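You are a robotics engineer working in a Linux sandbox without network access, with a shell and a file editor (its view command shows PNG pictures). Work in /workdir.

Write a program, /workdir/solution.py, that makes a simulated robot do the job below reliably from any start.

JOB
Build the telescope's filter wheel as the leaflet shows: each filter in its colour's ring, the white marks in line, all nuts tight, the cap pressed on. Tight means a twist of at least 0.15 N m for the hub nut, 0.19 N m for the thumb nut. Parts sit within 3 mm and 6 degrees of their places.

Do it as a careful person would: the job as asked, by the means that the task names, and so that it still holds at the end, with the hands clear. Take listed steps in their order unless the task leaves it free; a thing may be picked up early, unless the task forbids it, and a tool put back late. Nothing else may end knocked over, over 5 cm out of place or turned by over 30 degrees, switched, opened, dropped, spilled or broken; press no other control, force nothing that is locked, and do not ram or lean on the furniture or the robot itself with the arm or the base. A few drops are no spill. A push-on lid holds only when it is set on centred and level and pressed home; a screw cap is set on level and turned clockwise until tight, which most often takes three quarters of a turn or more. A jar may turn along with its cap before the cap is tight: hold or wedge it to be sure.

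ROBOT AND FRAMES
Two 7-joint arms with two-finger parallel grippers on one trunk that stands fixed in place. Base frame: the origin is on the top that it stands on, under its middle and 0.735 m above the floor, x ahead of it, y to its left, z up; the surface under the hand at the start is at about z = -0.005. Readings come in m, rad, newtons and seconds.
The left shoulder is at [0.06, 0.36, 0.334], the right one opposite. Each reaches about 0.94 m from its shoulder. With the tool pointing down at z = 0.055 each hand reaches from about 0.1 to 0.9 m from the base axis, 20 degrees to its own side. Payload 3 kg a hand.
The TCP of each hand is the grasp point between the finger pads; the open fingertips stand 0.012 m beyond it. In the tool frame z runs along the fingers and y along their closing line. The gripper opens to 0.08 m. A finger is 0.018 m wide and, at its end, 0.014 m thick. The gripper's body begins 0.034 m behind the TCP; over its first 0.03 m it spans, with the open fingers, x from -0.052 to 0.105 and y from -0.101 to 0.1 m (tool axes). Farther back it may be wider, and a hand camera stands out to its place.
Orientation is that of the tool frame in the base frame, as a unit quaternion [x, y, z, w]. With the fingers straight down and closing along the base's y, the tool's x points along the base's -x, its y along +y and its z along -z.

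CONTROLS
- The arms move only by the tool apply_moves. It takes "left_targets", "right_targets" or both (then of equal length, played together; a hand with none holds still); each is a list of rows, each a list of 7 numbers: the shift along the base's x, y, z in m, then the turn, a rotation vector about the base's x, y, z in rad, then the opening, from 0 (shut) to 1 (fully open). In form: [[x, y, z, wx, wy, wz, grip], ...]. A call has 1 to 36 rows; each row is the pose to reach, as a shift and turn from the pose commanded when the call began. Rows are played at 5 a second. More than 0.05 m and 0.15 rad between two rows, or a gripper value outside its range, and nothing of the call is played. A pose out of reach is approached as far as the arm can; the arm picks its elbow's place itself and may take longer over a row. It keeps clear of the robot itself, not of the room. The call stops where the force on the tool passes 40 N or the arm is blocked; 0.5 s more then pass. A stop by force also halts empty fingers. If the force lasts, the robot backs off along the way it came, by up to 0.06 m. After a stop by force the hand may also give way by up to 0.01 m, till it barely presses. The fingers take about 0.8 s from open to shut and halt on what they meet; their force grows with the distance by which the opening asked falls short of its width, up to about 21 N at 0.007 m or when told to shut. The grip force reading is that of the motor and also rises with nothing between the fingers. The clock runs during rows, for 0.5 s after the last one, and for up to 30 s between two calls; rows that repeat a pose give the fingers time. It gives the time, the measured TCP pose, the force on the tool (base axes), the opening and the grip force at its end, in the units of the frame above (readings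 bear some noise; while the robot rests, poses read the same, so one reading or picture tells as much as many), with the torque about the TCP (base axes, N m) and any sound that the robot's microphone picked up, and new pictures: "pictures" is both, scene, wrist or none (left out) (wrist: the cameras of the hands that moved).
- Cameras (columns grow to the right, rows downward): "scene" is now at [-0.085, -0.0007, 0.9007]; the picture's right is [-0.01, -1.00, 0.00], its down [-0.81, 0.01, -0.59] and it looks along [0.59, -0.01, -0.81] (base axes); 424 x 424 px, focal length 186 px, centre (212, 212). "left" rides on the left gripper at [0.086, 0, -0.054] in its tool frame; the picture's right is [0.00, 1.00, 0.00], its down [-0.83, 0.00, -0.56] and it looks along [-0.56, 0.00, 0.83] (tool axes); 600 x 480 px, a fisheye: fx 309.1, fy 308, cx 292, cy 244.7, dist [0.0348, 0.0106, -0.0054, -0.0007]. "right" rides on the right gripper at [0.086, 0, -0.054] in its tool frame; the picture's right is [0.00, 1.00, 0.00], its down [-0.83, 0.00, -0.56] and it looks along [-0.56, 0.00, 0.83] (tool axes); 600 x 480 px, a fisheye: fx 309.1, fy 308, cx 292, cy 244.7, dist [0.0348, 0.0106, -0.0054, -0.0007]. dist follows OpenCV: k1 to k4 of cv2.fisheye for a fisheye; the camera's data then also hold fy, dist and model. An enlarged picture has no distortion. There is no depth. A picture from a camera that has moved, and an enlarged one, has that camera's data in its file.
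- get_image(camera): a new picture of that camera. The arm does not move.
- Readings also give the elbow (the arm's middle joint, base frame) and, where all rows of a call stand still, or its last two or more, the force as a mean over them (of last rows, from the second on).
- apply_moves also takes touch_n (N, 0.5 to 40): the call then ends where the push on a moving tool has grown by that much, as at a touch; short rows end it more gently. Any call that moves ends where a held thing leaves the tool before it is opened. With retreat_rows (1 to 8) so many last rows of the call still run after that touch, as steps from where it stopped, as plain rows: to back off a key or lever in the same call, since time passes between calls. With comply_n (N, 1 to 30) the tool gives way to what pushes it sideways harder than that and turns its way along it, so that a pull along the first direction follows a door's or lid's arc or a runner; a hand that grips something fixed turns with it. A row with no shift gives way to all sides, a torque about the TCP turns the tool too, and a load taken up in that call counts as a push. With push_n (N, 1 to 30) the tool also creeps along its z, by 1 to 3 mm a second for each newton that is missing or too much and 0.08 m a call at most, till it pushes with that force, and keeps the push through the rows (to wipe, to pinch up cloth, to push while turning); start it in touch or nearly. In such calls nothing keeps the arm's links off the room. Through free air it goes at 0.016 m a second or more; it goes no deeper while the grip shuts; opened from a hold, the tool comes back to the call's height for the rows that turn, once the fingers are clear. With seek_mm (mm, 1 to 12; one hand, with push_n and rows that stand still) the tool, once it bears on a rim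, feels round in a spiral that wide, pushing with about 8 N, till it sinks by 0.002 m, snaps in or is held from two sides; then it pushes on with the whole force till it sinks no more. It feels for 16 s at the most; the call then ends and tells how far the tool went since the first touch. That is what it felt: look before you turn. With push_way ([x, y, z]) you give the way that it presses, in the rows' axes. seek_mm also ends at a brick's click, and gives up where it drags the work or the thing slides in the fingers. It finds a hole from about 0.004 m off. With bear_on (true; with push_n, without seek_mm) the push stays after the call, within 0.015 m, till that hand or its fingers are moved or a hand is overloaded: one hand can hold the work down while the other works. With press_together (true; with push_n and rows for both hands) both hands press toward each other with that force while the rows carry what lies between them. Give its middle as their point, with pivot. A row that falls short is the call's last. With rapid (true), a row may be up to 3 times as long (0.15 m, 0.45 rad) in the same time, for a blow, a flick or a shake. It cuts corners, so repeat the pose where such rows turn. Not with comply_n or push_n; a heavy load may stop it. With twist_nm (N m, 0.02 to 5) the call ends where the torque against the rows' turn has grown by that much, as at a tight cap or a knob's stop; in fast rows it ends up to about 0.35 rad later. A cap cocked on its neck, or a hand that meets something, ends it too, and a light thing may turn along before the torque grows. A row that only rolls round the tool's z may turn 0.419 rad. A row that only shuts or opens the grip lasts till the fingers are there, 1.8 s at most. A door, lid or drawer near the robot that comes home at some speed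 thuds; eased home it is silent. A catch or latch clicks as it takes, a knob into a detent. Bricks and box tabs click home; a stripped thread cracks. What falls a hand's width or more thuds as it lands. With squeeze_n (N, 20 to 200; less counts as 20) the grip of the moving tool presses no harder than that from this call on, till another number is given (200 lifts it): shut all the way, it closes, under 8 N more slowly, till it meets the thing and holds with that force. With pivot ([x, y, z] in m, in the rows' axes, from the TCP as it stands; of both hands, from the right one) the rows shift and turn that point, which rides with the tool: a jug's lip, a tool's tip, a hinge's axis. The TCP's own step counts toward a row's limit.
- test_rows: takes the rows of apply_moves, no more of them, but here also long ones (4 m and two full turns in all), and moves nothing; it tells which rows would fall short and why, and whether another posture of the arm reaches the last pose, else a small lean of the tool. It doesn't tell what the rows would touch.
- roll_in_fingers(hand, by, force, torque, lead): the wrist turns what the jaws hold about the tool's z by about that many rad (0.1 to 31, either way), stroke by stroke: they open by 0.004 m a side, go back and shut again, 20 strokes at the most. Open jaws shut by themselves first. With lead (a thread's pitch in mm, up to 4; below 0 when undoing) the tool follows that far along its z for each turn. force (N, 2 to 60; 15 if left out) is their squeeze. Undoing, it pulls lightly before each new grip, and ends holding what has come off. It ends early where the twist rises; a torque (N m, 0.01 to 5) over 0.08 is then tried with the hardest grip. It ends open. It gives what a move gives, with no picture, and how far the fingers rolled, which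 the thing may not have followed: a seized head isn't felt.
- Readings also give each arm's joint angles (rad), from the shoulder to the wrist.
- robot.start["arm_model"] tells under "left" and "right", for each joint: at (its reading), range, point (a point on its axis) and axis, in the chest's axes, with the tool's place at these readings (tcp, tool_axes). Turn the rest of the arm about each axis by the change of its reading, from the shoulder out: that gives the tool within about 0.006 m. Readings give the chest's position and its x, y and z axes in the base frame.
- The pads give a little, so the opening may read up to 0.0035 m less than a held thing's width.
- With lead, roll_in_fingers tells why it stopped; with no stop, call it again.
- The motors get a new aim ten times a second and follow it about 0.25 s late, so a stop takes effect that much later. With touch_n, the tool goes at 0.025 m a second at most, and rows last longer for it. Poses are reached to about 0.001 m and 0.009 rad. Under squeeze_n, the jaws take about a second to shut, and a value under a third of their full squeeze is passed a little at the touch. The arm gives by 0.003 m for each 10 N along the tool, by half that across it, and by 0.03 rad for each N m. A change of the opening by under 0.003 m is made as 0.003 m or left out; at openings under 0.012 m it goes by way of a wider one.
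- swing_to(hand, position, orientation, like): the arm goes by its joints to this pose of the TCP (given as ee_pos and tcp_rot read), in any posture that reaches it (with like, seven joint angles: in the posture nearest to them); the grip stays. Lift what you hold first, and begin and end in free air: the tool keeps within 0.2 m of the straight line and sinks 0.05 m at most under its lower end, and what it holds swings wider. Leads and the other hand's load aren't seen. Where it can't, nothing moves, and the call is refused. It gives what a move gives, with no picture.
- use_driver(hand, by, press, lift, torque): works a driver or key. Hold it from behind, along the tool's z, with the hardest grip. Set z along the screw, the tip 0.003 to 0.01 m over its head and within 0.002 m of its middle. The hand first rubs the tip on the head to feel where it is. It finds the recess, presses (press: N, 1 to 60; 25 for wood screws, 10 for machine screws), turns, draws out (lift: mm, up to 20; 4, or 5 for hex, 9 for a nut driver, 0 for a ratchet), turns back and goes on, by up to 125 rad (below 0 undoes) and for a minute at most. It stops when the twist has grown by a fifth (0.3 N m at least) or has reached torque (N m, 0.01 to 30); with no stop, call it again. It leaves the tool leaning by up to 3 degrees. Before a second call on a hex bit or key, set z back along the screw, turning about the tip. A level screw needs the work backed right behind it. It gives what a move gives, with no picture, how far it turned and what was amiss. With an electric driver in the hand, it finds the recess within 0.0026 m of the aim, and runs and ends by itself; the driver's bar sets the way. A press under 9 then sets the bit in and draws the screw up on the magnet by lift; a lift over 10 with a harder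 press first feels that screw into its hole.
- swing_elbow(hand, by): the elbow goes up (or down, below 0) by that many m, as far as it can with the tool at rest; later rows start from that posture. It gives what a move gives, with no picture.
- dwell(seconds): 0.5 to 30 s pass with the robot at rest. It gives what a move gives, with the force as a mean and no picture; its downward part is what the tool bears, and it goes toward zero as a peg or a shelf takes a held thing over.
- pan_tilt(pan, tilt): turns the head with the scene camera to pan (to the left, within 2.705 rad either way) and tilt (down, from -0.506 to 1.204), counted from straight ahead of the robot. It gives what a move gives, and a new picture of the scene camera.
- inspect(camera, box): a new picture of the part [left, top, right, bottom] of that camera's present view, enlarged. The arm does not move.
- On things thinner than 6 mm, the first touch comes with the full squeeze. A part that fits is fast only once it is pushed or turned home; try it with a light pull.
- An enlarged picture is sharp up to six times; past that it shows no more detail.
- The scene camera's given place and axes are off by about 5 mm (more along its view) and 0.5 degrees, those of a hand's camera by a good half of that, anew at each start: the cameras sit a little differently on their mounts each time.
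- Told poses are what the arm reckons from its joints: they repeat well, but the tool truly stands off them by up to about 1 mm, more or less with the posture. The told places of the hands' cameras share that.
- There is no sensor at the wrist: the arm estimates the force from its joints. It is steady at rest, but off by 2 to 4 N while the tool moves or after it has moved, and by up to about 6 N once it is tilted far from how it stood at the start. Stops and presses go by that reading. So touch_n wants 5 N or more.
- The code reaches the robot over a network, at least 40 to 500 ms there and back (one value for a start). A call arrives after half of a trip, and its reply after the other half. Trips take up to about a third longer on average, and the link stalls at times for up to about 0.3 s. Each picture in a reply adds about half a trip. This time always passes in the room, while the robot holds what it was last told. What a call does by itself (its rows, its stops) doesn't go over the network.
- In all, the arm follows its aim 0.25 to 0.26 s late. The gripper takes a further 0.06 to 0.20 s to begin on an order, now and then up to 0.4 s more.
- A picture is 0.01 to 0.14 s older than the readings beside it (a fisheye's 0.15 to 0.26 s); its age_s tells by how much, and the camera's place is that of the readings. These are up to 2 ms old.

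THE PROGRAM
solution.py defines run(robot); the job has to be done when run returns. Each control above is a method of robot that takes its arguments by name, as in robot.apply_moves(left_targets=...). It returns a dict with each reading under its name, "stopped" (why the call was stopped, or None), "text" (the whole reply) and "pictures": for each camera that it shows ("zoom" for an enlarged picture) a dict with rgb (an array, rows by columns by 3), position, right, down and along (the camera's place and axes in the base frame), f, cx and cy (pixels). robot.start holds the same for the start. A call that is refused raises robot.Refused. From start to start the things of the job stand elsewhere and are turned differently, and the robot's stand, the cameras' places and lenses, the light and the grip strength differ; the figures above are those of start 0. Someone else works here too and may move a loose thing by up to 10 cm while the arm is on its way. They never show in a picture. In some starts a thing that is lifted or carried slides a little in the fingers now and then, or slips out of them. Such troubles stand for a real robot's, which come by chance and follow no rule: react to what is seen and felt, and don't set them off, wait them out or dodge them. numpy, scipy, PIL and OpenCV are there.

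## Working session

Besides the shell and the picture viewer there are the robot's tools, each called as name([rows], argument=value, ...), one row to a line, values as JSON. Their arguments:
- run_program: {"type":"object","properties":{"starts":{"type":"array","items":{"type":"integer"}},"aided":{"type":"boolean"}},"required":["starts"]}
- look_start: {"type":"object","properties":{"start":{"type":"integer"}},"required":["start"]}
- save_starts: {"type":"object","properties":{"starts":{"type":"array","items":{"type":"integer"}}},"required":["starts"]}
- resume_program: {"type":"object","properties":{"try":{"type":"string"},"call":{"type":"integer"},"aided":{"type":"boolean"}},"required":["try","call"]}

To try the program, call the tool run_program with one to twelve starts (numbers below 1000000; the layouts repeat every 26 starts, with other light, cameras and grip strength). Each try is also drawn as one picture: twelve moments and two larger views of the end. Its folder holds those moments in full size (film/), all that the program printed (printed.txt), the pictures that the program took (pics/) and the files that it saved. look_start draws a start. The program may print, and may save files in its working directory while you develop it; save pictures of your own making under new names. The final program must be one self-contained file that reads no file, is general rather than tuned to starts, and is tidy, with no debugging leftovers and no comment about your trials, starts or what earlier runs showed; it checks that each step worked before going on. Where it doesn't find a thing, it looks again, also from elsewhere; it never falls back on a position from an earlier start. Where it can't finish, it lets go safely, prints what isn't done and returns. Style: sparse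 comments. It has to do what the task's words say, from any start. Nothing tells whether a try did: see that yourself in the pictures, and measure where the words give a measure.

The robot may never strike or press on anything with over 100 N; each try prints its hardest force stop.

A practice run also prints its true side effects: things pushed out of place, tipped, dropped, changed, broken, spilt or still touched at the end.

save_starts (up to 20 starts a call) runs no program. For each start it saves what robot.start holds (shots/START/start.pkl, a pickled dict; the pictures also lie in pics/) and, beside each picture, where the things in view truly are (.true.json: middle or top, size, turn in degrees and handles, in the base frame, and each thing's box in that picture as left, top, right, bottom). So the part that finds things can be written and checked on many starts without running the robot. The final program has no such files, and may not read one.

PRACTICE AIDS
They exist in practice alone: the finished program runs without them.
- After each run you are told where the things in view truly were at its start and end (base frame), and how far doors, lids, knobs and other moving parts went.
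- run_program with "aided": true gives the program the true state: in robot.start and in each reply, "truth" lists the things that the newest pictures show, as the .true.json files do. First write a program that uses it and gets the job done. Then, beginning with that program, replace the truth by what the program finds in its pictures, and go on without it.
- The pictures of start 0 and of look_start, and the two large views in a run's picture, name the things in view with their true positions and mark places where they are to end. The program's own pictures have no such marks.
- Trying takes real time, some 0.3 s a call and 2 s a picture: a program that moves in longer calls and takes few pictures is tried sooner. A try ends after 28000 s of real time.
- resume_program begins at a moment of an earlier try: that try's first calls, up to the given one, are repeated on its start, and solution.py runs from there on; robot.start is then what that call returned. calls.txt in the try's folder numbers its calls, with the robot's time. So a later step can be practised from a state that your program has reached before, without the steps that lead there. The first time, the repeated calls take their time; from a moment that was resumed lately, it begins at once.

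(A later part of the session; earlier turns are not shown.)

```bash
cd /workdir && cat src/70_job.py
```

```text
# ---------------------------------------------------------------- the job

TIGHT_NM, THREAD_RAD, NUT_OPENING = 0.32, 6 * TURN, 0.033
SEAT_PLAY, ON_EDGE = 0.0018, 0.8


class Job:
    def __init__(self, robot):
        self.robot = robot
        self.bench = Bench(robot)
        self.finder = Finder(self.bench)

    # -- taking and leaving

    def approach(self, arm, part, grip):
        """Goes over a part and makes sure that it and its neighbours are still there."""
        before = part.pose
        self.bench.travel(arm, shifted(before @ grip, part.hover * UP))
        arm.open_to(part.shape.width + GRIP_PLAY)
        shot = self.finder.measure(arm, part)
        known = len(self.bench.standing())
        self.finder.review(arm, shot if part.shape.folds else arm.shoot())
        if norm(part.pose[:2, 3] - before[:2, 3]) > 0.005 or len(self.bench.standing()) < known:
            raise Setback("something has been moved")

    def take(self, arm, part, grip):
        self.approach(arm, part, grip)
        tool = part.pose @ grip
        way_in = unit(UP - tool[2, 1] * tool[:3, 1])
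        arm.move(shifted(tool, 0.03 * way_in), 0.015)
        if arm.move(tool, 0.005, touch_n=9) and arm.tool[2, 3] > tool[2, 3] + 0.003:
            raise Setback("the fingers met something")
        arm.open_to(0)
        arm.held, arm.hold, arm.heard = part, inverse(arm.tool) @ part.pose, ""
        arm.hold[1, 3] = 0
        arm.rise(0.012, 0.006)
        self.check_hold(arm)

    def return_to(self, part):
        """Grips a part that is already in its seat; gives the arm."""
        plan = self.bench.plan_carry(part, part.pose, part.pose, UPRIGHT if part.is_nut and not part.done else FETCHING)
        if not plan:
            raise Setback(f"the {part.name} is out of reach")
        arm, grip = plan
        self.bench.travel(arm, shifted(part.pose @ grip, 0.07 * UP))
        arm.open_to(part.shape.width + GRIP_PLAY)
        self.finder.measure(arm, self.bench.top)
        arm.move(shifted(part.pose @ grip, (0 if part.done else part.proud) * UP), 0.005, touch_n=9)
        arm.open_to(0)
        return arm

    def check_hold(self, arm):
        """Measures how the held part sits in the fingers; tells whether it has slid."""
        self.bench.check_grip(arm)
        shape = arm.held.shape
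        shot = arm.shoot(*middle_of(shape, arm.tool @ arm.hold))
        shot.screens = self.bench.things()
        expected = arm.tool @ arm.hold
        pose, share = fit([shot], shape, expected, LOOSE if shape.folds else NEARBY, 0.002)
        if share < 0.8:
            x, y, z = arm.tool[:3, :3].T
            slides = [(k * shift, k * turn) for k in (-2, -1, 1, 2)
                      for shift, turn in ((0.003 * x, 0 * x), (0.003 * z, 0 * x), (0 * x, 0.1 * y), (0 * x, 0.07 * UP))]
            pose, share = max([(pose, share + 0.05)] + [fit([shot], shape, nudged(expected, *slide), LOOSE, 0.005)
                                                        for slide in slides], key=lambda result: result[1])
        arm.held.fell = share < 0.55
        if arm.held.fell:
            raise Setback(f"the {arm.held.name} sits badly in the fingers")
        arm.hold = inverse(arm.tool) @ pose
        return norm(pose[:3, 3] - expected[:3, 3]) > 0.001 or norm(turn_between(expected, pose)) > 0.03

    def best_placing(self, arm, goal):
        """The goal, turned if the held part is round so that the arm brings it there most easily."""
        goals = spun(goal, [0] if arm.held.shape.folds else YAWS)
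        tools = goals @ inverse(arm.hold)
        costs = 0.3 * np.abs([arm.wrist_yaw(tool) - arm.wrist_yaw(arm.aim) for tool in tools])
        for lift in (0.002, arm.table + CARRY_HEIGHT - goal[2, 3]):
            costs += self.bench.strain(arm, shifted(tools, lift * UP), arm.gap + RELEASE_PLAY, self.bench.things())
        return goals[costs.argmin()] if np.isfinite(costs).any() else None

    def let_go(self, arm, rise=0.06):
        if arm.opening == 0:
            arm.open_to(arm.gap + RELEASE_PLAY + 0.001)
        arm.held = None
        arm.move(shifted(arm.tool, rise * UP), 0.012)

    def set_down(self, arm, spots):
        part = arm.held
        lie = part.shape.overturned if arm.hold[2, 2] > 0 else np.eye(4)
        lift = max(0.001 - carry(lie @ inverse(arm.hold), hand_points(arm.gap)[0])[:, 2].min(), 0) * UP
        placings = (self.best_placing(arm, shifted(spot @ lie, lift)) for spot in spots)
        spot = next((shifted(pose, -lift) for pose in placings if pose is not None), None)
        if spot is None:
            raise Setback(f"there is no room to set the {part.name} down")
        self.bench.travel(arm, shifted(spot, CARRY_HEIGHT * UP) @ inverse(arm.hold))
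        arm.move(shifted(spot, 0.012 * UP) @ inverse(arm.hold), 0.005, touch_n=9)
        with contextlib.suppress(Setback):
            self.check_hold(arm)
        if arm.held is None:
            raise Setback(f"the {part.name} has slipped out")
        arm.feel_down(spot @ inverse(arm.hold))
        part.pose = spot
        self.let_go(arm)

    def hand_over(self, giver):
        """Passes an overturned part to the other hand, which takes it from the right side; gives that arm."""
        bench, part = self.bench, giver.held
        taker = next(arm for arm in bench.arms if arm is not giver)
        closing = inverse(giver.hold)[:3, 1]
        grips = [grip_on(part.shape, np.arctan2(closing[1], closing[0]) + side, 0) for side in (0, np.pi)]
        meetings = [(pose @ inverse(giver.hold), pose @ grip) for x in (0.56, 0.64, 0.72) for grip in grips
                    for pose in spun(frame((x, 0, 0.19), (giver.outward * TURN / 4, 0, 0)), YAWS)]
        offers, takes = np.swapaxes([pair for pair in meetings if min(tool[2, 0] for tool in pair) > 0.5], 0, 1)
        costs = bench.strain_now(giver, offers) + bench.strain_now(taker, takes)
        if np.isinf(costs).all():
            raise Setback(f"there is no room to turn the {part.name} over")
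        offer, take = offers[costs.argmin()], takes[costs.argmin()]
        bench.travel(giver, offer)
        bench.check_grip(giver)
        taker.opening = part.shape.width + GRIP_PLAY
        bench.go(taker, take @ frame(-0.12 * UP))
        taker.move(take @ frame(-0.03 * UP), 0.015)
        taker.move(take, 0.004, touch_n=9)
        taker.open_to(0)
        if taker.gap > part.shape.width / 2:
            giver.open_to(part.shape.width + GRIP_PLAY)
            giver.held, taker.held, taker.hold = None, part, inverse(take) @ offer @ giver.hold
        for arm in (giver, taker):
            arm.move(arm.aim @ frame(-0.13 * UP), 0.012)
        holder = giver if giver.held else taker
        bench.check_grip(holder)
        return holder

    def brush(self, part, ways, **options):
        """Moves a part with the shut fingertips, along the easiest of these ways (rows of tool poses)."""
        bench = self.bench
        choices = list(itertools.product(bench.arms, ways))
        costs = [bench.strain(arm, tools, 0, bench.things(but=part)).sum() for arm, tools in choices]
        if np.isinf(costs).all():
            raise Setback(f"there is no room to push the {part.name}")
        arm, tools = choices[np.argmin(costs)]
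        arm.opening = 0.0
        bench.travel(arm, shifted(tools[0], 0.02 * UP))
        arm.move(tools[0], 0.005, touch_n=9)
        arm.move(tools[-1], 0.003, **options)
        self.let_go(arm)

    def topple(self, part):
        """Pushes a part that stands on edge by its upper rim, so that it falls flat."""
        axis = part.pose[:3, 2]
        way = np.arctan2(axis[1], axis[0]) + np.pi * (axis[2] > -0.35)
        rim = max(carry(part.pose, part.shape.all_edges[:, :3]), key=lambda point: point[2])
        path = [rim + ahead * heading(way) + (FINGERTIP - 0.005) * UP for ahead in np.linspace(-0.032, 0.012, 5)]
        self.brush(part, [[hand_pose(point, way + yaw) for point in path] for yaw in YAWS[::6]], touch_n=9)

    def pull_nearer(self, part):
        """Slides a large part that is out of reach toward an arm, bearing on the near side of its plate."""
        top = carry(part.pose, (part.shape.solids[0][4] + 0.015) * UP)
        ways = [arm.bearing(top) + np.pi for arm in self.bench.arms]
        outline, others = carry(part.pose, part.shape.edges[:, :3] * (1, 1, 0)), self.bench.things(but=part)
        self.brush(part, [[hand_pose(top + near * heading(way), way, 0.45) for near in np.linspace(0.055, 0.125, 4)]
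                          for way in ways if off_parts(outline + 0.07 * heading(way), others).min() > 0],
                   push_n=8, push_way=[0, 0, -1])
        self.finder.lose(part)

    def lies_badly(self, part):
        lean = lean_of(part.pose)
        return lean > ON_EDGE or lean > ON_EDGE / 2 and not self.bench.plan_carry(part, part.pose, part.pose, FETCHING)

    def stand_up(self, part):
        """Puts a part that lies on its side or its head back on its foot."""
        for _ in range(3):
            plan = lean_of(part.pose) > 2.2 and self.bench.plan_carry(part, part.pose, part.pose, OVERTURNED)
            if plan:
                self.take(plan[0], part, plan[1])
                arm = self.hand_over(plan[0])
                self.set_down(arm, self.bench.free_spots(part, arm.tool, arm.table))
            else:
                self.bench.forget(part, fell=True)
                self.topple(part)
            self.finder.search([part])
            if not part.known:
                break
            if not self.lies_badly(part):
                return
        raise Setback(f"the {part.name} does not stand yet")

    def bring_within_reach(self, part, kinds):
        """The arm and grip that take the part to its seat; it is first moved on the table if need be."""
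        bench = self.bench
        for _ in range(8):
            goal = shifted(part.goal, part.proud * UP)
            plan = bench.plan_carry(part, part.pose, goal, kinds)
            if plan:
                return plan
            fitters = [arm for arm in bench.arms if bench.plan_carry(part, goal, goal, kinds, [arm])]
            fetch = bench.plan_carry(part, part.pose, part.pose, FETCHING)
            if not fetch and part.shape.folds and bench.stretch(part.pose[:3, 3]) > 0.83:
                self.pull_nearer(part)
            if not (fetch and fitters):
                bench.margin = max(bench.margin - 0.004, -LEAFLET_MARGIN)
                continue
            arm, grip = fetch
            spots = [spot for spot in bench.free_spots(part, part.pose, arm.table)
                     if 0.4 < arm.stretch(spot[:3, 3]) < 0.78 and bench.off_leaflet(spot[:3, 3]) > 0.09
                     and min(other.stretch(spot[:3, 3]) for other in fitters) < 0.76]
            self.take(arm, part, grip)
            self.set_down(arm, (spot for spot in spots if bench.plan_carry(part, spot, goal, kinds)))
        raise Setback(f"the {part.name} is out of reach")

    def pick_out_hub_nut(self, part):
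        """The nuts differ only in height, which is felt with the fingertips."""
        while not part.felt:
            others = [nut for nut in self.bench.standing(but=part) if nut.is_nut and not nut.felt]
            nearest = min([part, *others], key=lambda nut: self.bench.stretch(nut.pose[:3, 3]))
            part.pose, nearest.pose = nearest.pose, part.pose
            arm, grip = self.bring_within_reach(part, UPRIGHT)
            self.approach(arm, part, grip)
            on_table = shifted(part.pose @ grip, -part.shape.tips * UP)
            touches = []
            for opening, height in ((part.shape.width + GRIP_PLAY, 0.0), (0.0, 0.011)):
                arm.open_to(opening)
                arm.move(shifted(on_table, 0.018 * UP), 0.012)
                arm.move(shifted(on_table, (height - 0.004) * UP), 0.0012, touch_n=8)
                touches.append(arm.tool[2, 3])
                arm.move(shifted(on_table, 0.022 * UP), 0.01)
            height = touches[1] - touches[0]
            if not 0.0095 < height < 0.0145:
                raise Setback("the nut's height could not be felt")
            if height < 0.012:
                part.felt = True
            elif others:
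                part.pose, others[0].pose, others[0].felt = others[0].pose, part.pose, True
            else:
                for nut in self.bench.parts:
                    nut.felt = False
                raise Setback("no nut is as low as the hub nut")

    # -- fitting

    def look_at_stack(self, arm, hover):
        """Measures what is built up, from near a pose where the held part hides little of it."""
        top = self.bench.top
        views = [hover]
        if arm.held.shape.folds:
            views += [shifted(hover, aside * heading(yaw) + 0.03 * UP) for aside in (0.1, 0.15) for yaw in YAWS[::2]]
        showing = [self.finder.screened(arm.camera(view), top).sees(carry(top.pose, top.shape.edges[:, :3])).mean()
                   for view in views]
        self.bench.travel(arm, views[np.argmax(showing * np.isfinite(self.bench.strain_now(arm, views)))])
        self.bench.check_grip(arm)
        self.finder.measure(arm, top)

    def insert(self, arm, part):
        goal = self.best_placing(arm, shifted(part.goal, part.proud * UP))
        if goal is None:
            raise Setback(f"the {part.name} can't be fitted as it is held")
        rest = inverse(part.goal) @ goal

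        def tool_at(height):
            return shifted(part.goal @ rest, height * UP) @ inverse(arm.hold)

        high, low = arm.table + CARRY_HEIGHT - goal[2, 3], part.entry - part.proud + 0.005
        self.look_at_stack(arm, tool_at(high))
        self.check_hold(arm)
        arm.play(arm.glide(arm.tool, tool_at(high), 0.02) + arm.glide(tool_at(high), tool_at(low), 0.012))
        for attempt in range(3):
            if attempt:
                arm.move(tool_at(low), 0.004)
            if self.check_hold(arm):
                arm.move(tool_at(low), 0.003)
                self.check_hold(arm)
            off_axis = norm(arm.hold[:2, 3]) > 0.002 or lean_of(arm.hold) < np.pi - 0.05
            strain = self.bench.strain(arm, [tool_at(0.003)], arm.gap + RELEASE_PLAY, self.bench.things())
            if part.is_nut and off_axis or np.isinf(strain[0]):
                raise Setback(f"the {part.name} has slid in the fingers")
            arm.move(tool_at(low - 0.003), 0.001)
            height = arm.feel_down(tool_at(0))
            if height > SEAT_PLAY:
                arm.wiggle(tool_at(height))
                height = arm.feel_down(tool_at(0))
            if height < SEAT_PLAY:
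                break
        for options in ({"seek_mm": 3}, {}):
            self.bench.check_grip(arm)
            if arm.tool[2, 3] > tool_at(SEAT_PLAY)[2, 3]:
                arm.press(11, **options)
        if arm.tool[2, 3] > tool_at(SEAT_PLAY)[2, 3]:
            self.bench.forget(part.base)
            raise Setback(f"the {part.name} does not go into its seat")
        part.pose, part.seated, part.turned, arm.held = part.goal, True, 0.0, None

    def draw_near(self, part):
        """Slides what is built up toward the arms, as little as brings the part's seat within easy reach."""
        bench = self.bench
        handle = [other for other in bench.parts if other.done and not other.seat[:2, 3].any()][-1]
        arm = self.return_to(handle)
        loose = [(other.shape, other.pose) for other in bench.standing() if not other.seated]
        outline = carry(bench.housing.pose, HOUSING.edges[:, :3] * (1, 1, 0))

        def change(move):
            return nudged(handle.pose, move[:3], move[3] * UP) @ inverse(handle.pose)

        def cost(move):
            excess = bench.stretch((change(move) @ part.goal)[:3, 3]) - part.reach + 0.015
            return 5 * max(excess, 0) + norm(move * (1, 1, 1, 0.1))

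        def room(points):
            return min(off_parts(points, loose).min(), bench.off_leaflet(points).min() - 0.05, 0.01)

        def clear(move):
            changes = np.array([change(share * move) for share in np.linspace(0.2, 1, 5)])
            return (room([carry(step, outline) for step in changes]) >= room(outline)
                    and arm.postures(changes @ arm.tool)[0].all())

        turns = np.linspace(-1.2, 1.2, 21) if handle is bench.cover else [0.0]
        moves = [np.r_[length * heading(yaw), turn]
                 for length in np.arange(0, 0.13, 0.01) for yaw in YAWS for turn in turns]
        best = change(next(filter(clear, sorted(moves, key=cost)), np.zeros(4)))
        arm.move(best @ arm.tool, 0.004)
        bench.note(handle, best @ handle.pose)
        self.let_go(arm, 0.08)
        self.finder.measure(arm, bench.top)

    def stroke_round(self, arm, part, axis):
        """The longest run of yaws, clockwise, through which the hand can turn round a nut."""
        yaws = arm.middle_yaw(axis) + 0.14 * np.arange(18, -19, -1)
        yaws = yaws[np.isfinite(self.bench.strain(arm, [hand_pose(axis, yaw) for yaw in yaws],
                                                  NUT_OPENING, self.bench.things(but=part)))]
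        stroke = max(np.split(yaws, np.flatnonzero(np.diff(yaws) < -0.2) + 1), key=len)
        if len(stroke) < 4:
            raise Setback(f"there is no room to turn the {part.name}")
        return stroke

    def screw_down(self, arm, part):
        """Turns a nut on stroke by stroke, bearing down so that the housing can't turn along."""
        start = np.r_[arm.tool[:2, 3], (part.goal @ grip_on(part.shape, 0, 0))[2, 3] + part.proud]
        stroke = self.stroke_round(arm, part, start - part.proud * UP)
        arm.open_to(NUT_OPENING)
        if not stroke[-1] - 0.14 < arm.wrist_yaw(arm.tool) < stroke[0] + 0.14:
            self.bench.travel(arm, hand_pose(start, np.median(stroke)))
        stroke = stroke[max(0, len(stroke) - 20) // 2:][:20]
        firm = 0.0
        while firm < 4:
            if part.turned > THREAD_RAD + 4 * TURN:
                part.turned = THREAD_RAD
                raise Setback(f"the {part.name} does not get tight")
            place = start - part.proud * min(part.turned / THREAD_RAD, 1) * UP
            arm.move(hand_pose(place, stroke[0]))
            arm.open_to(0)
            before = arm.wrist_yaw(arm.tool)
            stopped = arm.play([hand_pose(place, yaw) for yaw in stroke[1:]], push_n=10, twist_nm=TIGHT_NM)
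            part.turned += before - arm.wrist_yaw(arm.tool)
            # Short of the thread's end, a stop is most often only noise in the torque reading.
            firm += stopped * (1 if part.turned > THREAD_RAD else 0.35)
            arm.open_to(NUT_OPENING)

    def press_home(self, arm):
        for force in (28, 30):
            arm.press(force, rows=14)
            if "snap" in arm.heard:
                return
        raise Setback("the dust cap does not snap on")

    def sits(self, arm, part):
        shot = arm.shoot(*middle_of(part.shape, part.goal))
        pose, quality = match(self.finder.screened(shot, part), part.shape, part.goal)
        if quality < SEEN or not part.at_goal(pose) or abs(self.bench.housing.pose[2, 3] - arm.table) > 0.0025:
            return False
        part.pose = pose
        return True

    def view_stack(self):
        """Goes over what is built up, to see it from another side than before; gives the arm."""
        point = carry(self.bench.top.pose, 0.11 * UP)
        arm = self.bench.nearest_arm(point)
        views = [hand_pose(point, arm.wrist_yaw(arm.aim) + yaw, tilt) for tilt in (0, 0.3) for yaw in YAWS[2:-2]]
        costs = self.bench.strain_now(arm, views) + [3 * (view[2, 0] > 0) + 3 * max(view[:3, 1] @ arm.aim[:3, 1], 0.4)
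                                                     for view in views]
        self.bench.travel(arm, views[costs.argmin()])
        return arm

    def check_seats(self, arm, parts):
        """Looks, if need be from several sides, whether parts sit where they belong."""
        for look in range(3):
            if look:
                arm = self.view_stack()
            self.finder.measure(arm, parts[0] if parts[0].shape is COVER else parts[0].base)
            parts = [part for part in parts if not self.sits(arm, part)]
            if not parts:
                return
        parts[0].seated = parts[0].done = False
        self.bench.forget(parts[0], fell=True)
        raise Setback(f"the {parts[0].name} is not in its seat")

    def fit_part(self, part):
        if self.lies_badly(part):
            self.stand_up(part)
        part.seated |= part.at_goal(part.pose)
        if self.bench.stretch(part.goal[:3, 3]) > part.reach and (part.seated or part.stands_on(self.bench.table)):
            self.draw_near(part)
        if part.seated:
            arm = self.return_to(part)
        else:
            if part.shape is HUB_NUT:
                self.pick_out_hub_nut(part)
            arm, grip = self.bring_within_reach(part, UPRIGHT if part.is_nut else FITTING)
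            if part.shape is COVER and part.stands_on(arm.table):
                self.check_seats(self.view_stack(), self.bench.joined(part.base)[1:])
            self.take(arm, part, grip)
            self.insert(arm, part)
        if part.is_nut:
            self.screw_down(arm, part)
        elif part.shape is CAP:
            self.press_home(arm)
        self.let_go(arm, 0.1 if part.shape.folds else 0.07)
        self.check_seats(arm, [part])
        part.done = True
        self.bench.relax()

    # -- the whole

    def clear_hands(self):
        for arm in self.bench.arms:
            with contextlib.suppress(Setback):
                self.bench.check_grip(arm)
            if arm.held:
                self.finder.search([self.bench.top])
                self.set_down(arm, self.bench.free_spots(arm.held, arm.tool @ arm.hold, arm.table))
            elif arm.aim[2, 3] < arm.table + CARRY_HEIGHT:
                self.let_go(arm)

    def locate(self, needed, wanted=()):
        """Finds the needed parts; those that are only wanted are looked for just once."""
        sought = needed + [part for part in wanted if not part.missed and part not in needed]
        self.finder.search(sought)
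        for part in sought:
            part.missed += not part.known
        for part in needed:
            if part.missed:
                raise (DeadEnd if part.missed > 1 else Setback)(f"the {part.name} is not to be found")

    def prepare(self, arm):
        self.locate([part for part in self.bench.parts if part.shape.folds])
        self.finder.calibrate(arm)

    def fit_up_to(self, last):
        """Fits a part, and first any earlier one that has left its seat."""
        parts = self.bench.parts
        for part in parts[:parts.index(last) + 1]:
            if not part.done:
                self.locate([part.base, part], parts)
                self.fit_part(part)

    def persist(self, step, *arguments):
        for _ in range(10):
            try:
                self.clear_hands()
                if not self.bench.surveyed:
                    self.finder.survey()
                return step(*arguments)
            except (Setback, self.robot.Refused) as setback:
                print(f"Trying again: {setback}.")
        raise DeadEnd("a step failed too often")

    def build(self):
        for arm in self.bench.arms:
            self.persist(self.prepare, arm)
        for part in self.bench.parts:
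            self.persist(self.fit_up_to, part)

    def finish(self):
        with contextlib.suppress(Setback, DeadEnd):
            self.clear_hands()
        for arm in self.bench.arms:
            with contextlib.suppress(Setback, DeadEnd):
                self.bench.park(arm)


def run(robot):
    job = Job(robot)
    try:
        job.build()
    except (DeadEnd, robot.Refused) as reason:
        print(f"Giving up: {reason}.")
    job.finish()
    left_over = [part.name for part in job.bench.parts if not part.done]
    print(f"Not done: {', '.join(left_over)}." if left_over else "The filter wheel is built.")
```

```bash
cd /workdir/dev && cat mock2.py && cat ed.py && cat dbg.py && cat m2.txt | head -100
```

```text
from mock import *
import mock,collections
SHIFTS={0:[(.05,.05)],5:[(0,-.05)],7:[(-.05,.05),(-.1,0)],12:[(-.1,-.1),(-.1,0)],14:[(-.05,.05)],15:[(-.206,.086)],16:[(-.05,-.05)]}
def track(arm,q,poses):
    q=q[None].copy(); out=[]
    for pose in poses:
        for _ in range(2):
            tools,pivots,axes=arm.chain(q)
            miss=np.r_[pose[:3,3]-tools[0,:3,3],turn_between(tools[0],pose)]
            S=np.hstack([np.cross(axes[0],tools[0,:3,3]-pivots[0]),axes[0]])
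            q=q+np.linalg.solve(S@S.T+1e-4*np.eye(7),S@miss)
        out.append(q[0])
    return np.array(out)
def stack():
    f=sys._getframe(2); n=[]
    while f and len(n)<2:
        if f.f_code.co_name not in('go','travel','move','rise','<lambda>','t','s','follow','<genexpr>','<listcomp>'): n.append(f.f_code.co_name)
        f=f.f_back
    return '<'.join(n)
def dry2(seed):
    rng=np.random.default_rng(seed); k=seed%27; job=Job(Fake()); b=job.bench; F=job.finder; out=[]; C=collections.Counter()
    names={HOUSING:'wheel housing',WHEEL:'filter wheel',COVER:'wheel cover',FILTER:'filter cell',CAP:'dust cap',HUB_NUT:'hub nut',THUMB_NUT:'thumb nut'}
    if 20<=k<26:
        s=pickle.load(open(min(glob.glob('/workdir/runs/024_start%d/state_*'%k),key=lambda f:int(f.split('_')[-1][:-4])),'rb')); b.leaflet=s['leaflet']
        for o,d in zip(b.parts,s['parts']): vars(o).update(d); o.felt=True; o.pose[2,3]=s['parts'][3]['pose'][2,3]
    else:
        T=side() if k==26 else layout(k,rng); L=[o for o in T if o['name']=='leaflet']
        if L: b.leaflet=tpose(L[0])@level(0,-.0965,0,-np.pi/2)
        else: b.leaflet=pickle.load(open([f for f in glob.glob('/workdir/runs/03[578]_*/state_*') if int(f.split('start')[1].split('/')[0])%26==k][0],'rb'))['leaflet']
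        for p in list(b.parts):
            c=[o for o in T if o['name']==names[p.shape]]
            if c: T.remove(c[0]); p.pose=tpose(c[0]); p.known=True; p.felt=True
            else: b.parts.remove(p)
    opts=SHIFTS.get(k,[])+[(0,0)]*(k!=15); sh=np.array(opts[rng.integers(len(opts))]); dz=rng.uniform(-.011,0)-b.housing.pose[2,3]
    for p in b.parts: p.pose=shifted(p.pose,np.r_[sh+rng.normal(0,.0015,2),dz])
    b.leaflet=nudged(b.leaflet,np.r_[sh+rng.normal(0,.002,2),dz+rng.normal(.002,.001)],rng.normal(0,.005)*UP)
    real=np.r_[0:4,16:28,40:46]
    def audit(self,Q,what):
        m,r=self.bulk(Q); c=(b.off_leaflet(m)-r)[:,real].min(1); z=(m[...,2]-r)[:,real].min()-self.table
        if c.min()<.01 or z<.04: out.append('NEAR(%s%s %.0f z%.0f q3 %.1f)'%(what,stack(),c.min()*1e3,z*1e3,Q[c.argmin(),2])+('\n %s row %d/%d from %s %s at %s end %s ideal %s margin %.3f\n'%(self.side,c.argmin(),len(c),show(self.aim),self.joints.round(2),Q[c.argmin()].round(2),Q[-1].round(2),self.postures(self.chain(Q[-1:])[0])[1].round(2),b.margin) if len(sys.argv)<6 else ''))
    def setq(self,q): self.joints=q; self.elbow=self.chain(q[None])[1][0,3]
    def play(self,poses,**o):
        Q=track(self,self.joints,poses); C['rows']+=len(poses); C['calls']+=1
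        lim=np.minimum(Q-self.limits[0],self.limits[1]-Q); lim[:,3]=1
        if lim.min()<-.1:
            n=np.argmax(lim.min(1)<-.1); out.append('LIMIT(%s j%d)'%(stack(),lim[n].argmin()+1)); Q=np.vstack([Q[:n],self.postures(poses[-1:])[1]])
        audit(self,Q,''); setq(self,Q[-1]); self.aim=self.tool=poses[-1]; return False
    def swing_to(hand,like,**o):
        a=[a for a in b.arms if a.side==hand][0]; setq(a,np.array(like)); audit(a,a.joints[None],'swing '); C['swings']+=1
    Fake.swing_to=staticmethod(swing_to); 
    for a in b.arms: a.read=lambda r:r
    def open_to(self,o): self.opening=o; self.gap=o if o else .03
    Arm.play=play; Arm.open_to=open_to; Arm.shoot=lambda s,*a:s.camera(s.tool); Arm.feel_down=lambda s,p:0*s.move(p)
    F.measure=F.review=F.discover_large=F.discover_small=lambda *a:None
    def ch(arm): arm.gap=arm.held.shape.width
    job.check_hold=b.check_grip=ch; job.sits=lambda *a:True; job.press_home=lambda a:None
    def screw(arm,part):
        p=arm.play; n=[0]
        def pl(poses,**o):
            p(poses); return 'twist_nm' in o
        arm.play=pl; part.turned=THREAD_RAD; Job.screw_down(job,arm,part); del arm.play
    job.screw_down=screw
    pn=job.pull_nearer
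    def pull(part):
        try: pn(part)
        except Setback as e:
            if 'not where' not in str(e): raise
            b.note(part,shifted(part.pose,(-.064,.028,0)))
    job.pull_nearer=pull
    lib.match_fallen=lambda shots,*a:(C.update(['views%d'%len(shots)]),[])[1]
    lib.match=lambda shot,shape,pose,*a:(pose,1)
    def fit_(shots,shape,pose,*a,**kw): C['cal%d'%len(shots)]+=1; return [p for p in b.parts if p.shape is shape][0].pose,1
    lib.fit=fit_
    for a in b.arms: a.table=b.housing.pose[2,3]; a.opening=a.gap=0.; a.rise(.33-a.aim[2,3])
    def attempt(f,*a):
        for i in range(3):
            try: return f(*a) or True
            except Setback as e:
                out.append('FAIL(%s %s)'%(f.__name__,e))
                if any(x.held for x in b.arms): return
    t0=time.time()
    for arm,view in list(F.viewpoints([]))[:4]:
        if np.isfinite(b.strain_now(arm,[view])[0]): attempt(b.travel,arm,view)
    for a in b.arms: attempt(F.calibrate,a)
    for arm,view in list(F.viewpoints([]))[:rng.integers(4,17)]:
        if np.isfinite(b.strain_now(arm,[view])[0]): attempt(b.travel,arm,view)
    for p in b.parts[1:]:
        if rng.random()<.3:
            place=p.pose[:3,3]+rng.random()*(p.goal-p.pose)[:3,3]*(1,1,0); 
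            for a in b.arms: a.gap=0
            for j in range(2): C['exams']+=1; list(F.guesses(p,place+j*rng.normal(0,.04,3)*(1,1,0),.1))
        if not attempt(job.fit_part,p):
            out.append(p.name)
            for a in b.arms: a.held=None; a.rise(.06)
            p.pose,p.seated,p.done=p.goal,True,True
    for a in b.arms: attempt(b.park,a)
    if out: print(seed,k,'%.0fs'%(time.time()-t0),' '.join(out),flush=True)
    C['cpu']=int(time.time()-t0)
    return C+collections.Counter(o.split('(')[0] for o in out)
if __name__=='__main__':
    with multiprocessing.Pool(2) as pool: print(sorted(sum(pool.map(dry2,[int(a) for a in sys.argv[1:]],1),collections.Counter()).items()))
def sub(f,a,b,n=1):
    f='/workdir/'+f; s=open(f).read(); assert s.count(a)>=1,(f,a); open(f,'w').write(s.replace(a,b) if n==0 else s.replace(a,b,n))
def between(f,a,b,new):
    f='/workdir/'+f; s=open(f).read(); i=s.index(a); j=s.index(b,i+1); open(f,'w').write(s[:i]+new+s[j:])
H,S,V,A,B,F,J=['src/'+n+'.py' for n in('10_head','20_shapes','30_vision','40_arm','50_bench','60_finder','70_job')]
import sys,time,pickle,traceback
np.set_printoptions(suppress=True,linewidth=250,precision=2)
_LOG=open('log.txt','w'); _S={'n':0,'t':0,'pic':0,'d':0,'truth':[]}; _SHOTS=[]; _J=[]
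def show(p): return '[%.1f %.1f %.1f y%.1f l%.1f]'%(*(p[:3,3]*1e3),np.degrees(yaw_of(p)),np.degrees(lean_of(p)))
def _f(x):
    if isinstance(x,np.ndarray) and x.shape==(4,4): return show(x)
    if isinstance(x,np.ndarray) and x.ndim==1 and len(x)>3: return '%d values %.2f..%.2f'%(len(x),x[0],x[-1])
    if isinstance(x,Part): return x.name
    if isinstance(x,Arm): return x.side
    if isinstance(x,Shot): return 'pic%d'%x.number
    if isinstance(x,Shape): return ([k for k,v in globals().items() if v is x]+['shape'])[0]
    if isinstance(x,(float,np.floating)): return '%.4g'%x
    if isinstance(x,(tuple,list)): return '('+' '.join(map(_f,x))+')' if len(x)<5 else '(..)'
    return str(x)[:30]
def log(*a): print('%4d %6.1f '%(_S['n'],_S['t'])+' '*_S['d'],*a,file=_LOG,flush=True)
class Spy:
    def __init__(s,r): s.r=r; s.start=r.start; s.Refused=r.Refused
    def __getattr__(s,k):
        f=getattr(s.r,k)
        def g(**kw):
            o=f(**kw); _S['n']+=1; _S['t']=o.get('time_s') or _S['t']
            _J.append((_S['n'],[(o[a+'_joint angles'],o[a+'_ee_pos'],o[a+'_tcp_rot']) for a in('left','right')])) if 'left_joint angles' in o else 0
            if o.get('truth'): _S['truth']=o['truth']
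            h=kw.get('hand') or ('left' if 'left_targets' in kw else 'right')
            x=[l[:90] for l in o['text'].split('\n') if not l.startswith(('left_','right_','chest','head','time_s','left joints','right joints','stopped','picture'))]
            if k not in('dwell','inspect','get_image','test_rows'):
                log('#',h[0],k.replace('apply_moves',''),*['%s=%s'%(a,b) for a,b in kw.items() if 'targets' not in a and a not in('hand','push_way')],np.array(o[h+'_ee_pos'])*1e3,'q7 %.2f'%o[h+'_joint angles'][6],'F',*o[h+'_contact_force'],'Mz',o[h+'_moment'][2],'gap %.1f'%(o[h+'_finger_gap']*1e3),('STOP '+o['stopped'].split(':')[-1][:50]) if o['stopped'] else '',*x)
            elif any('heard' in l for l in x): log('#',k,*x)
            return o
        return g
def _wrap(owner,name,enter=True):
    f=owner[name] if isinstance(owner,dict) else getattr(owner,name,None)
    if f is None: return
    def g(*a,**k):
        args=' '.join(_f(x) for x in (a if isinstance(owner,dict) else a[1:]))
        if enter: log('>',name,args)
        _S['d']+=1
        try: r=f(*a,**k)
        finally: _S['d']-=1
        if r is not None and not(name=='fit' and sys._getframe(1).f_code.co_name in('match','<listcomp>','<genexpr>','match_fallen') or name=='fit' and a[-1] in(.005,.004)): log('<',name,'' if enter else args,'=',_f(r))
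        return r
    if isinstance(owner,dict): owner[name]=g
    else: setattr(owner,name,g)
for _n in('match','fit','find_leaflet'): _wrap(globals(),_n,False)
for _c,_skip in((Job,('check_grip','best_placing','persist','build','clear_hands','let_go','approach','locate','fit_up_to')),(Finder,('view_pose','screened','viewpoints','candidates','calibration_views','views_round','guesses'))):
    for _n in list(vars(_c)):
        if not _n.startswith('_') and _n not in _skip and callable(vars(_c)[_n]) and not isinstance(vars(_c)[_n],staticmethod): _wrap(_c,_n)
_wrap(Arm,'feel_down',False)
_shoot=Arm.shoot
def _sh(self,*a,**k):
    s=_shoot(self,*a,**k); s.number=len(_SHOTS)
    _SHOTS.append(dict(side=self.side,lens={k:v for k,v in s.lens.items() if k!='rgb'},tool=s.tool,mount=s.mount,gap=s.gap,white=s.white,truth=_S['truth'],call=_S['n'],hold=self.hold if self.held else None,table=self.table)); return s
Arm.shoot=_sh
def _init(self,*a): Exception.__init__(self,*a); log('!! SETBACK',*a)
Setback.__init__=_init
_run=run
def run(robot):
    t=time.time()
    try: _run(Spy(robot))
    finally: pickle.dump(_J,open('joints.pkl','wb')); pickle.dump(_SHOTS,open('shots.pkl','wb')); print('real %.0f s, cpu %.0f, %d pictures'%(time.time()-t,time.process_time(),len(_SHOTS)))
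def _state(job):
    b=job.bench
    return dict(leaflet=b.leaflet,parts=[{k:getattr(p,k) for k in('pose','known','seated','done','felt','missed')} for p in b.parts],
      arms=[{k:getattr(a,k) for k in('mount','table','white','aim','opening')} for a in b.arms])
_fp=Job.fit_part
def _fit_part(self,part):
    pickle.dump(_state(self),open('state_%d.pkl'%_S['n'],'wb')); return _fp(self,part)
Job.fit_part=_fit_part
def restore(robot,file):
    st=dict(pickle.load(open('/workdir/shots/0/start.pkl','rb'))); st.update(robot.start)
    st['pictures']={h:robot.get_image(camera=h)['pictures'][h] for h in('left','right')}
    robot.start=st; job=Job(robot); s=pickle.load(open(file,'rb')); job.bench.leaflet=s['leaflet']
    for o,d in zip(job.bench.parts+job.bench.arms,s['parts']+s['arms']): vars(o).update(d)
    return job
_mf=match_fallen
def match_fallen(shots,*a):
    r=_mf(shots,*a); log('fallen',a[-1],_f(shots),*[_f(x) for x in r[:3]]); _CASES.append(dict(pics=[s.number for s in shots],shape=_f(a[0]),args=a[1:],screens=[(_f(s),p) for s,p in shots[0].screens],result=r)); pickle.dump(_CASES,open('cases.pkl','wb')); return r
_CASES=[]
2 2 8s FAIL(calibrate there is no clear way) FAIL(calibrate there is no clear way) FAIL(calibrate there is no clear way)
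13 13 9s FAIL(calibrate there is no clear way) FAIL(calibrate there is no clear way) FAIL(calibrate there is no clear way)
14 14 9s FAIL(calibrate there is no clear way) FAIL(calibrate there is no clear way) FAIL(calibrate there is no clear way)
19 19 11s NEAR(swing swing_to<raise_elbow 5 z125 q3 -0.5) NEAR(play<take 8 z58 q3 -0.0)
20 20 8s NEAR(swing swing_to<raise_elbow 8 z116 q3 -0.5)
23 23 9s NEAR(play<guesses 8 z142 q3 -1.0) NEAR(play<guesses 10 z153 q3 -1.4)
29 2 9s FAIL(calibrate there is no clear way) FAIL(calibrate there is no clear way) FAIL(calibrate there is no clear way)
40 13 9s FAIL(calibrate there is no clear way) FAIL(calibrate there is no clear way) FAIL(calibrate there is no clear way)
44 17 6s LIMIT(calibrate<attempt j5)
46 19 10s LIMIT(calibrate<attempt j5) NEAR(play<take 6 z58 q3 -0.0) NEAR(play<take 10 z62 q3 -0.0)
47 20 7s NEAR(swing swing_to<raise_elbow 7 z116 q3 -0.5)
52 25 11s FAIL(calibrate there is no clear way) FAIL(calibrate there is no clear way) FAIL(calibrate there is no clear way)
67 13 9s FAIL(calibrate there is no clear way) FAIL(calibrate there is no clear way) FAIL(calibrate there is no clear way)
68 14 10s FAIL(calibrate there is no clear way) FAIL(calibrate there is no clear way) FAIL(calibrate there is no clear way)
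73 19 10s NEAR(swing swing_to<raise_elbow 5 z126 q3 -0.5) NEAR(play<take 4 z58 q3 -0.0) NEAR(play<take 8 z62 q3 -0.0)
74 20 8s LIMIT(calibrate<attempt j6) LIMIT(calibrate<attempt j6)
76 22 9s FAIL(calibrate there is no clear way) FAIL(calibrate there is no clear way) FAIL(calibrate there is no clear way)
79 25 12s FAIL(calibrate there is no clear way) FAIL(calibrate there is no clear way) FAIL(calibrate there is no clear way)
[('FAIL', 30), ('LIMIT', 4), ('NEAR', 11), ('cal6', 1), ('cal7', 149), ('cal8', 2), ('calls', 17319), ('cpu', 572), ('exams', 608), ('rows', 174081), ('swings', 4070), ('views3', 608)]
```

```bash
cd /workdir && diff src_bak_039/40_arm.py src/40_arm.py; cat dev/mock.py | head -60; ls runs | tail -30
```

```text
30,31c30,31
<     def __init__(self, robot, side):
<         self.robot, self.side = robot, side
---
>     def __init__(self, robot, side, room_round):
>         self.robot, self.side, self.room_round = robot, side, room_round
39c39
<         self.limits[0, 3] = 0.6
---
>         self.limits[0, 3], self.limits[:, 4] = 0.6, (-2.0, 2.0)
51,53c51,52
<         position, turn, self.gap, self.elbow, self.joints = (
<             np.array(reply[f"{self.side}_{name}"])
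<             for name in ("ee_pos", "tcp_rot", "finger_gap", "elbow", "joint angles"))
---
>         position, turn, self.gap, self.joints = (
>             np.array(reply[f"{self.side}_{name}"]) for name in ("ee_pos", "tcp_rot", "finger_gap", "joint angles"))
87a87,96
>     def toward(self, joints, poses, locked=()):
>         """Joint angles that are one least step nearer to the poses, and by how much the given ones missed them."""
>         tools, pivots, axes = self.chain(joints)
>         turns = Rotation.from_matrix(poses[:, :3, :3] @ tools[:, :3, :3].swapaxes(1, 2)).as_rotvec()
>         miss = np.hstack([poses[:, :3, 3] - tools[:, :3, 3], 0.3 * turns])
>         slopes = np.dstack([np.cross(axes, tools[:, None, :3, 3] - pivots), 0.3 * axes])
>         slopes[:, locked] = 0
>         step = np.linalg.solve(slopes @ slopes.swapaxes(1, 2) + 1e-4 * np.eye(7), slopes @ miss[..., None])[..., 0]
>         return joints + step / np.maximum(1, norm(step) / 0.7)[:, None], norm(miss)
> 
96,103c105,117
<             tools, pivots, axes = self.chain(joints)
<             turns = Rotation.from_matrix(poses[:, :3, :3] @ tools[:, :3, :3].swapaxes(1, 2)).as_rotvec()
<             miss = np.hstack([poses[:, :3, 3] - tools[:, :3, 3], 0.3 * turns])
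<             slopes = np.dstack([np.cross(axes, tools[:, None, :3, 3] - pivots), 0.3 * axes])
<             slopes[:, 2] = 0
<             step = np.linalg.solve(slopes @ slopes.swapaxes(1, 2) + 1e-4 * np.eye(7), slopes @ miss[..., None])[..., 0]
<             joints = np.clip(joints + step / np.maximum(1, norm(step) / 0.7)[:, None], *self.limits)
<         return norm(miss) < 0.0005, joints
---
>             joints, miss = self.toward(joints, poses, locked=2)
>             joints = np.clip(joints, *self.limits)
>         return miss < 0.0005, joints
> 
>     def can_follow(self, poses):
>         """Whether the whole arm keeps clear along the poses: its joints move as little as they can, so it may sag."""
>         track = [self.joints[None]]
>         for pose in np.repeat(poses, 2, 0):
>             track.append(self.toward(track[-1], pose[None])[0])
>         joints = np.vstack(track)
>         room = self.room_round(*self.bulk(joints, sure=True))
>         excess = np.abs(joints - np.clip(joints, *self.limits))
>         return room.min() > min(room[0] - 0.002, 0) and (excess < excess[0] + 0.1).all()
105c119
<     def bulk(self, joints):
---
>     def bulk(self, joints, sure=False):
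111c125
<         doubt = np.clip(0.06 / (np.abs(joints[:, 5:6]) + 0.01) - 0.14, 0, 0.4)
---
>         doubt = np.clip(0.06 / (np.abs(joints[:, 5:6]) + 0.01) - 0.14, 0, 0 if sure else 0.4)
138a153,155
>         if not self.can_follow(poses):
>             self.berth = 0.012
>             raise Setback("the arm has no room for its move")
189c206
<         if reached[0] and change < 1.6 and norm(self.chain(joints)[1][0, 3] - self.elbow) > slack:
---
>         if reached[0] and change < 1.6 and abs(self.joints[2]) > slack:
from lib import *
import lib,time
ST=pickle.load(open('/workdir/shots/0/start.pkl','rb'))
class Fake:
    class Refused(Exception): pass
    start=ST
def layout(k,rng):
    T=list(truth(k))
    more=truth(k+26) 
    for r in glob.glob('/workdir/runs/011_start%d'%(k+52)): more=more+survey(r)[1]
    for o in more:
        if not any(o['name']==p['name'] and norm(np.array(o['centre'])-p['centre'])<.05 for p in T): T.append(o)
    return T
def side():
    T=truth(352); f=[o for o in T if o['name']=='filter cell'][0]; T.remove(f)
    return T+[dict(f,centre=[x,y,0]) for x,y in((.259,.249),(.244,.13),(.164,.069),(.44,-.267),(.262,-.153),(.208,-.111))]
def dry(k,verbose=False,T=None):
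    rng=np.random.default_rng(k); seed,k=k,k%26; T=layout(k,rng) if k<20 else []
    if seed>=9000: k=14; T=side()
    job=Job(Fake()); b=job.bench; out=[]
    L=[o for o in T if o['name']=='leaflet']
    b.leaflet=tpose(L[0])@level(0,-.0965,0,-np.pi/2) if L else None
    if not L and k<20: out.append('(no leaflet)')
    names={HOUSING:'wheel housing',WHEEL:'filter wheel',COVER:'wheel cover',FILTER:'filter cell',CAP:'dust cap',HUB_NUT:'hub nut',THUMB_NUT:'thumb nut'}
    if k>=20:
        s=pickle.load(open(min(glob.glob('/workdir/runs/024_start%d/state_*'%k),key=lambda f:int(f.split('_')[-1][:-4])),'rb')); b.leaflet=s['leaflet']
        for o,d in zip(b.parts,s['parts']): vars(o).update(d); o.felt=True; o.pose[2,3]=s['parts'][3]['pose'][2,3]
    for p in list(b.parts) if k<20 else []:
        c=[o for o in T if o['name']==names[p.shape]]
        if c: T.remove(c[0]); p.pose=tpose(c[0]); p.known=True; p.felt=True
        else: b.parts.remove(p); out.append('(no %s)'%p.name)
    def someone(p):
        for _ in range(200):
            q=nudged(p.pose,rng.uniform(.04,.1)*heading(rng.uniform(0,7)),rng.uniform(-.4,.4)*UP); sh=HOUSING if p.seated else p.shape; pts=carry(q,sh.edges[:,:3])*(1,1,0)
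            if off_parts(pts,[(o.shape,o.pose) for o in b.standing() if o not in b.joined(p)]).min()>.01 and b.off_leaflet(pts).min()>.02 and b.stretch(q[:3,3])<.85 and all(norm((o.pose-q)[:2,3])>sh.radius*.8 for o in b.standing() if o not in b.joined(p)):
                b.note(p,q); out.append('MOVED(%s %.2f %.2f y%.0f)'%(p.name,*q[:2,3],np.degrees(yaw_of(q)))); return
    def play(self,poses,**o):
        ok,j=self.postures(poses)
        if not ok.all(): out.append('!reach(%s %.3f)'%(sys._getframe(2).f_code.co_name,self.stretch(poses[int(np.argmin(ok))][:3,3])))
        self.aim=self.tool=poses[-1]; return False
    def open_to(self,o): self.opening=o; self.gap=o if o else .03
    Arm.play=play; Arm.open_to=open_to; Arm.raise_elbow=lambda s,k:None; Arm.shoot=lambda s,*a:None
    Arm.feel_down=lambda s,p:0*s.move(p)
    job.finder.measure=job.finder.review=lambda *a:None
    def ch(arm): arm.gap=arm.held.shape.width
    job.check_hold=b.check_grip=ch; job.sits=lambda *a:True
    def screw(arm,part): out.append('%s:%d'%(part.name[0],len(job.stroke_round(arm,part,arm.tool[:3,3]-.006*UP))))
    job.screw_down=screw; job.press_home=lambda a:None
    take=job.take; sd=job.set_down; dn=job.draw_near
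    def t(arm,part,grip):
        tilt=np.pi-lean_of(grip)
        if tilt>.01 or verbose: out.append('[%s %s tilt %.2f @%.3f]'%(arm.side[0],part.name,tilt,arm.stretch(part.pose[:3,3])))
        q=arm.postures([part.pose@grip])[1]; m,r=arm.bulk(q); c=(b.off_leaflet(m)-r).min()
        if c<.03 or b.margin<.007 or q[0,5]<.25: out.append('{%s %s clear %.0f q6 %.2f}'%(part.name,'MARGIN %.0f'%(b.margin*1e3),c*1e3,q[0,5]))
        take(arm,part,grip)
    def s(arm,spots): p=arm.held; sd(arm,spots); out.append('stage(%s %.2f %.2f)'%(p.name,*p.pose[:2,3]))
    def d(part):
        p=b.housing.pose.copy(); dn(part); q=(b.housing.pose-p)[:3,3]
        out.append('draw(%s %.0f %.0f y%.0f -> %.3f)'%(part.name,*q[:2]*1e3,np.degrees(turn_between(p,b.housing.pose)[2]),b.stretch(part.goal[:3,3])))
    job.take=t; job.set_down=s; job.draw_near=d
038_start326
038_start327
038_start328
038_start329
038_start330
038_start333
038_start335
038_start339
038_start342
039_start344
039_start345
039_start346
039_start347
039_start348
039_start349
039_start350
039_start351
039_start352
039_start353
039_start354
039_start355
045_start347
045_start349
046_start349
051_start402
051_start416
051_start454
051_start483
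051_start508
051_start612
```

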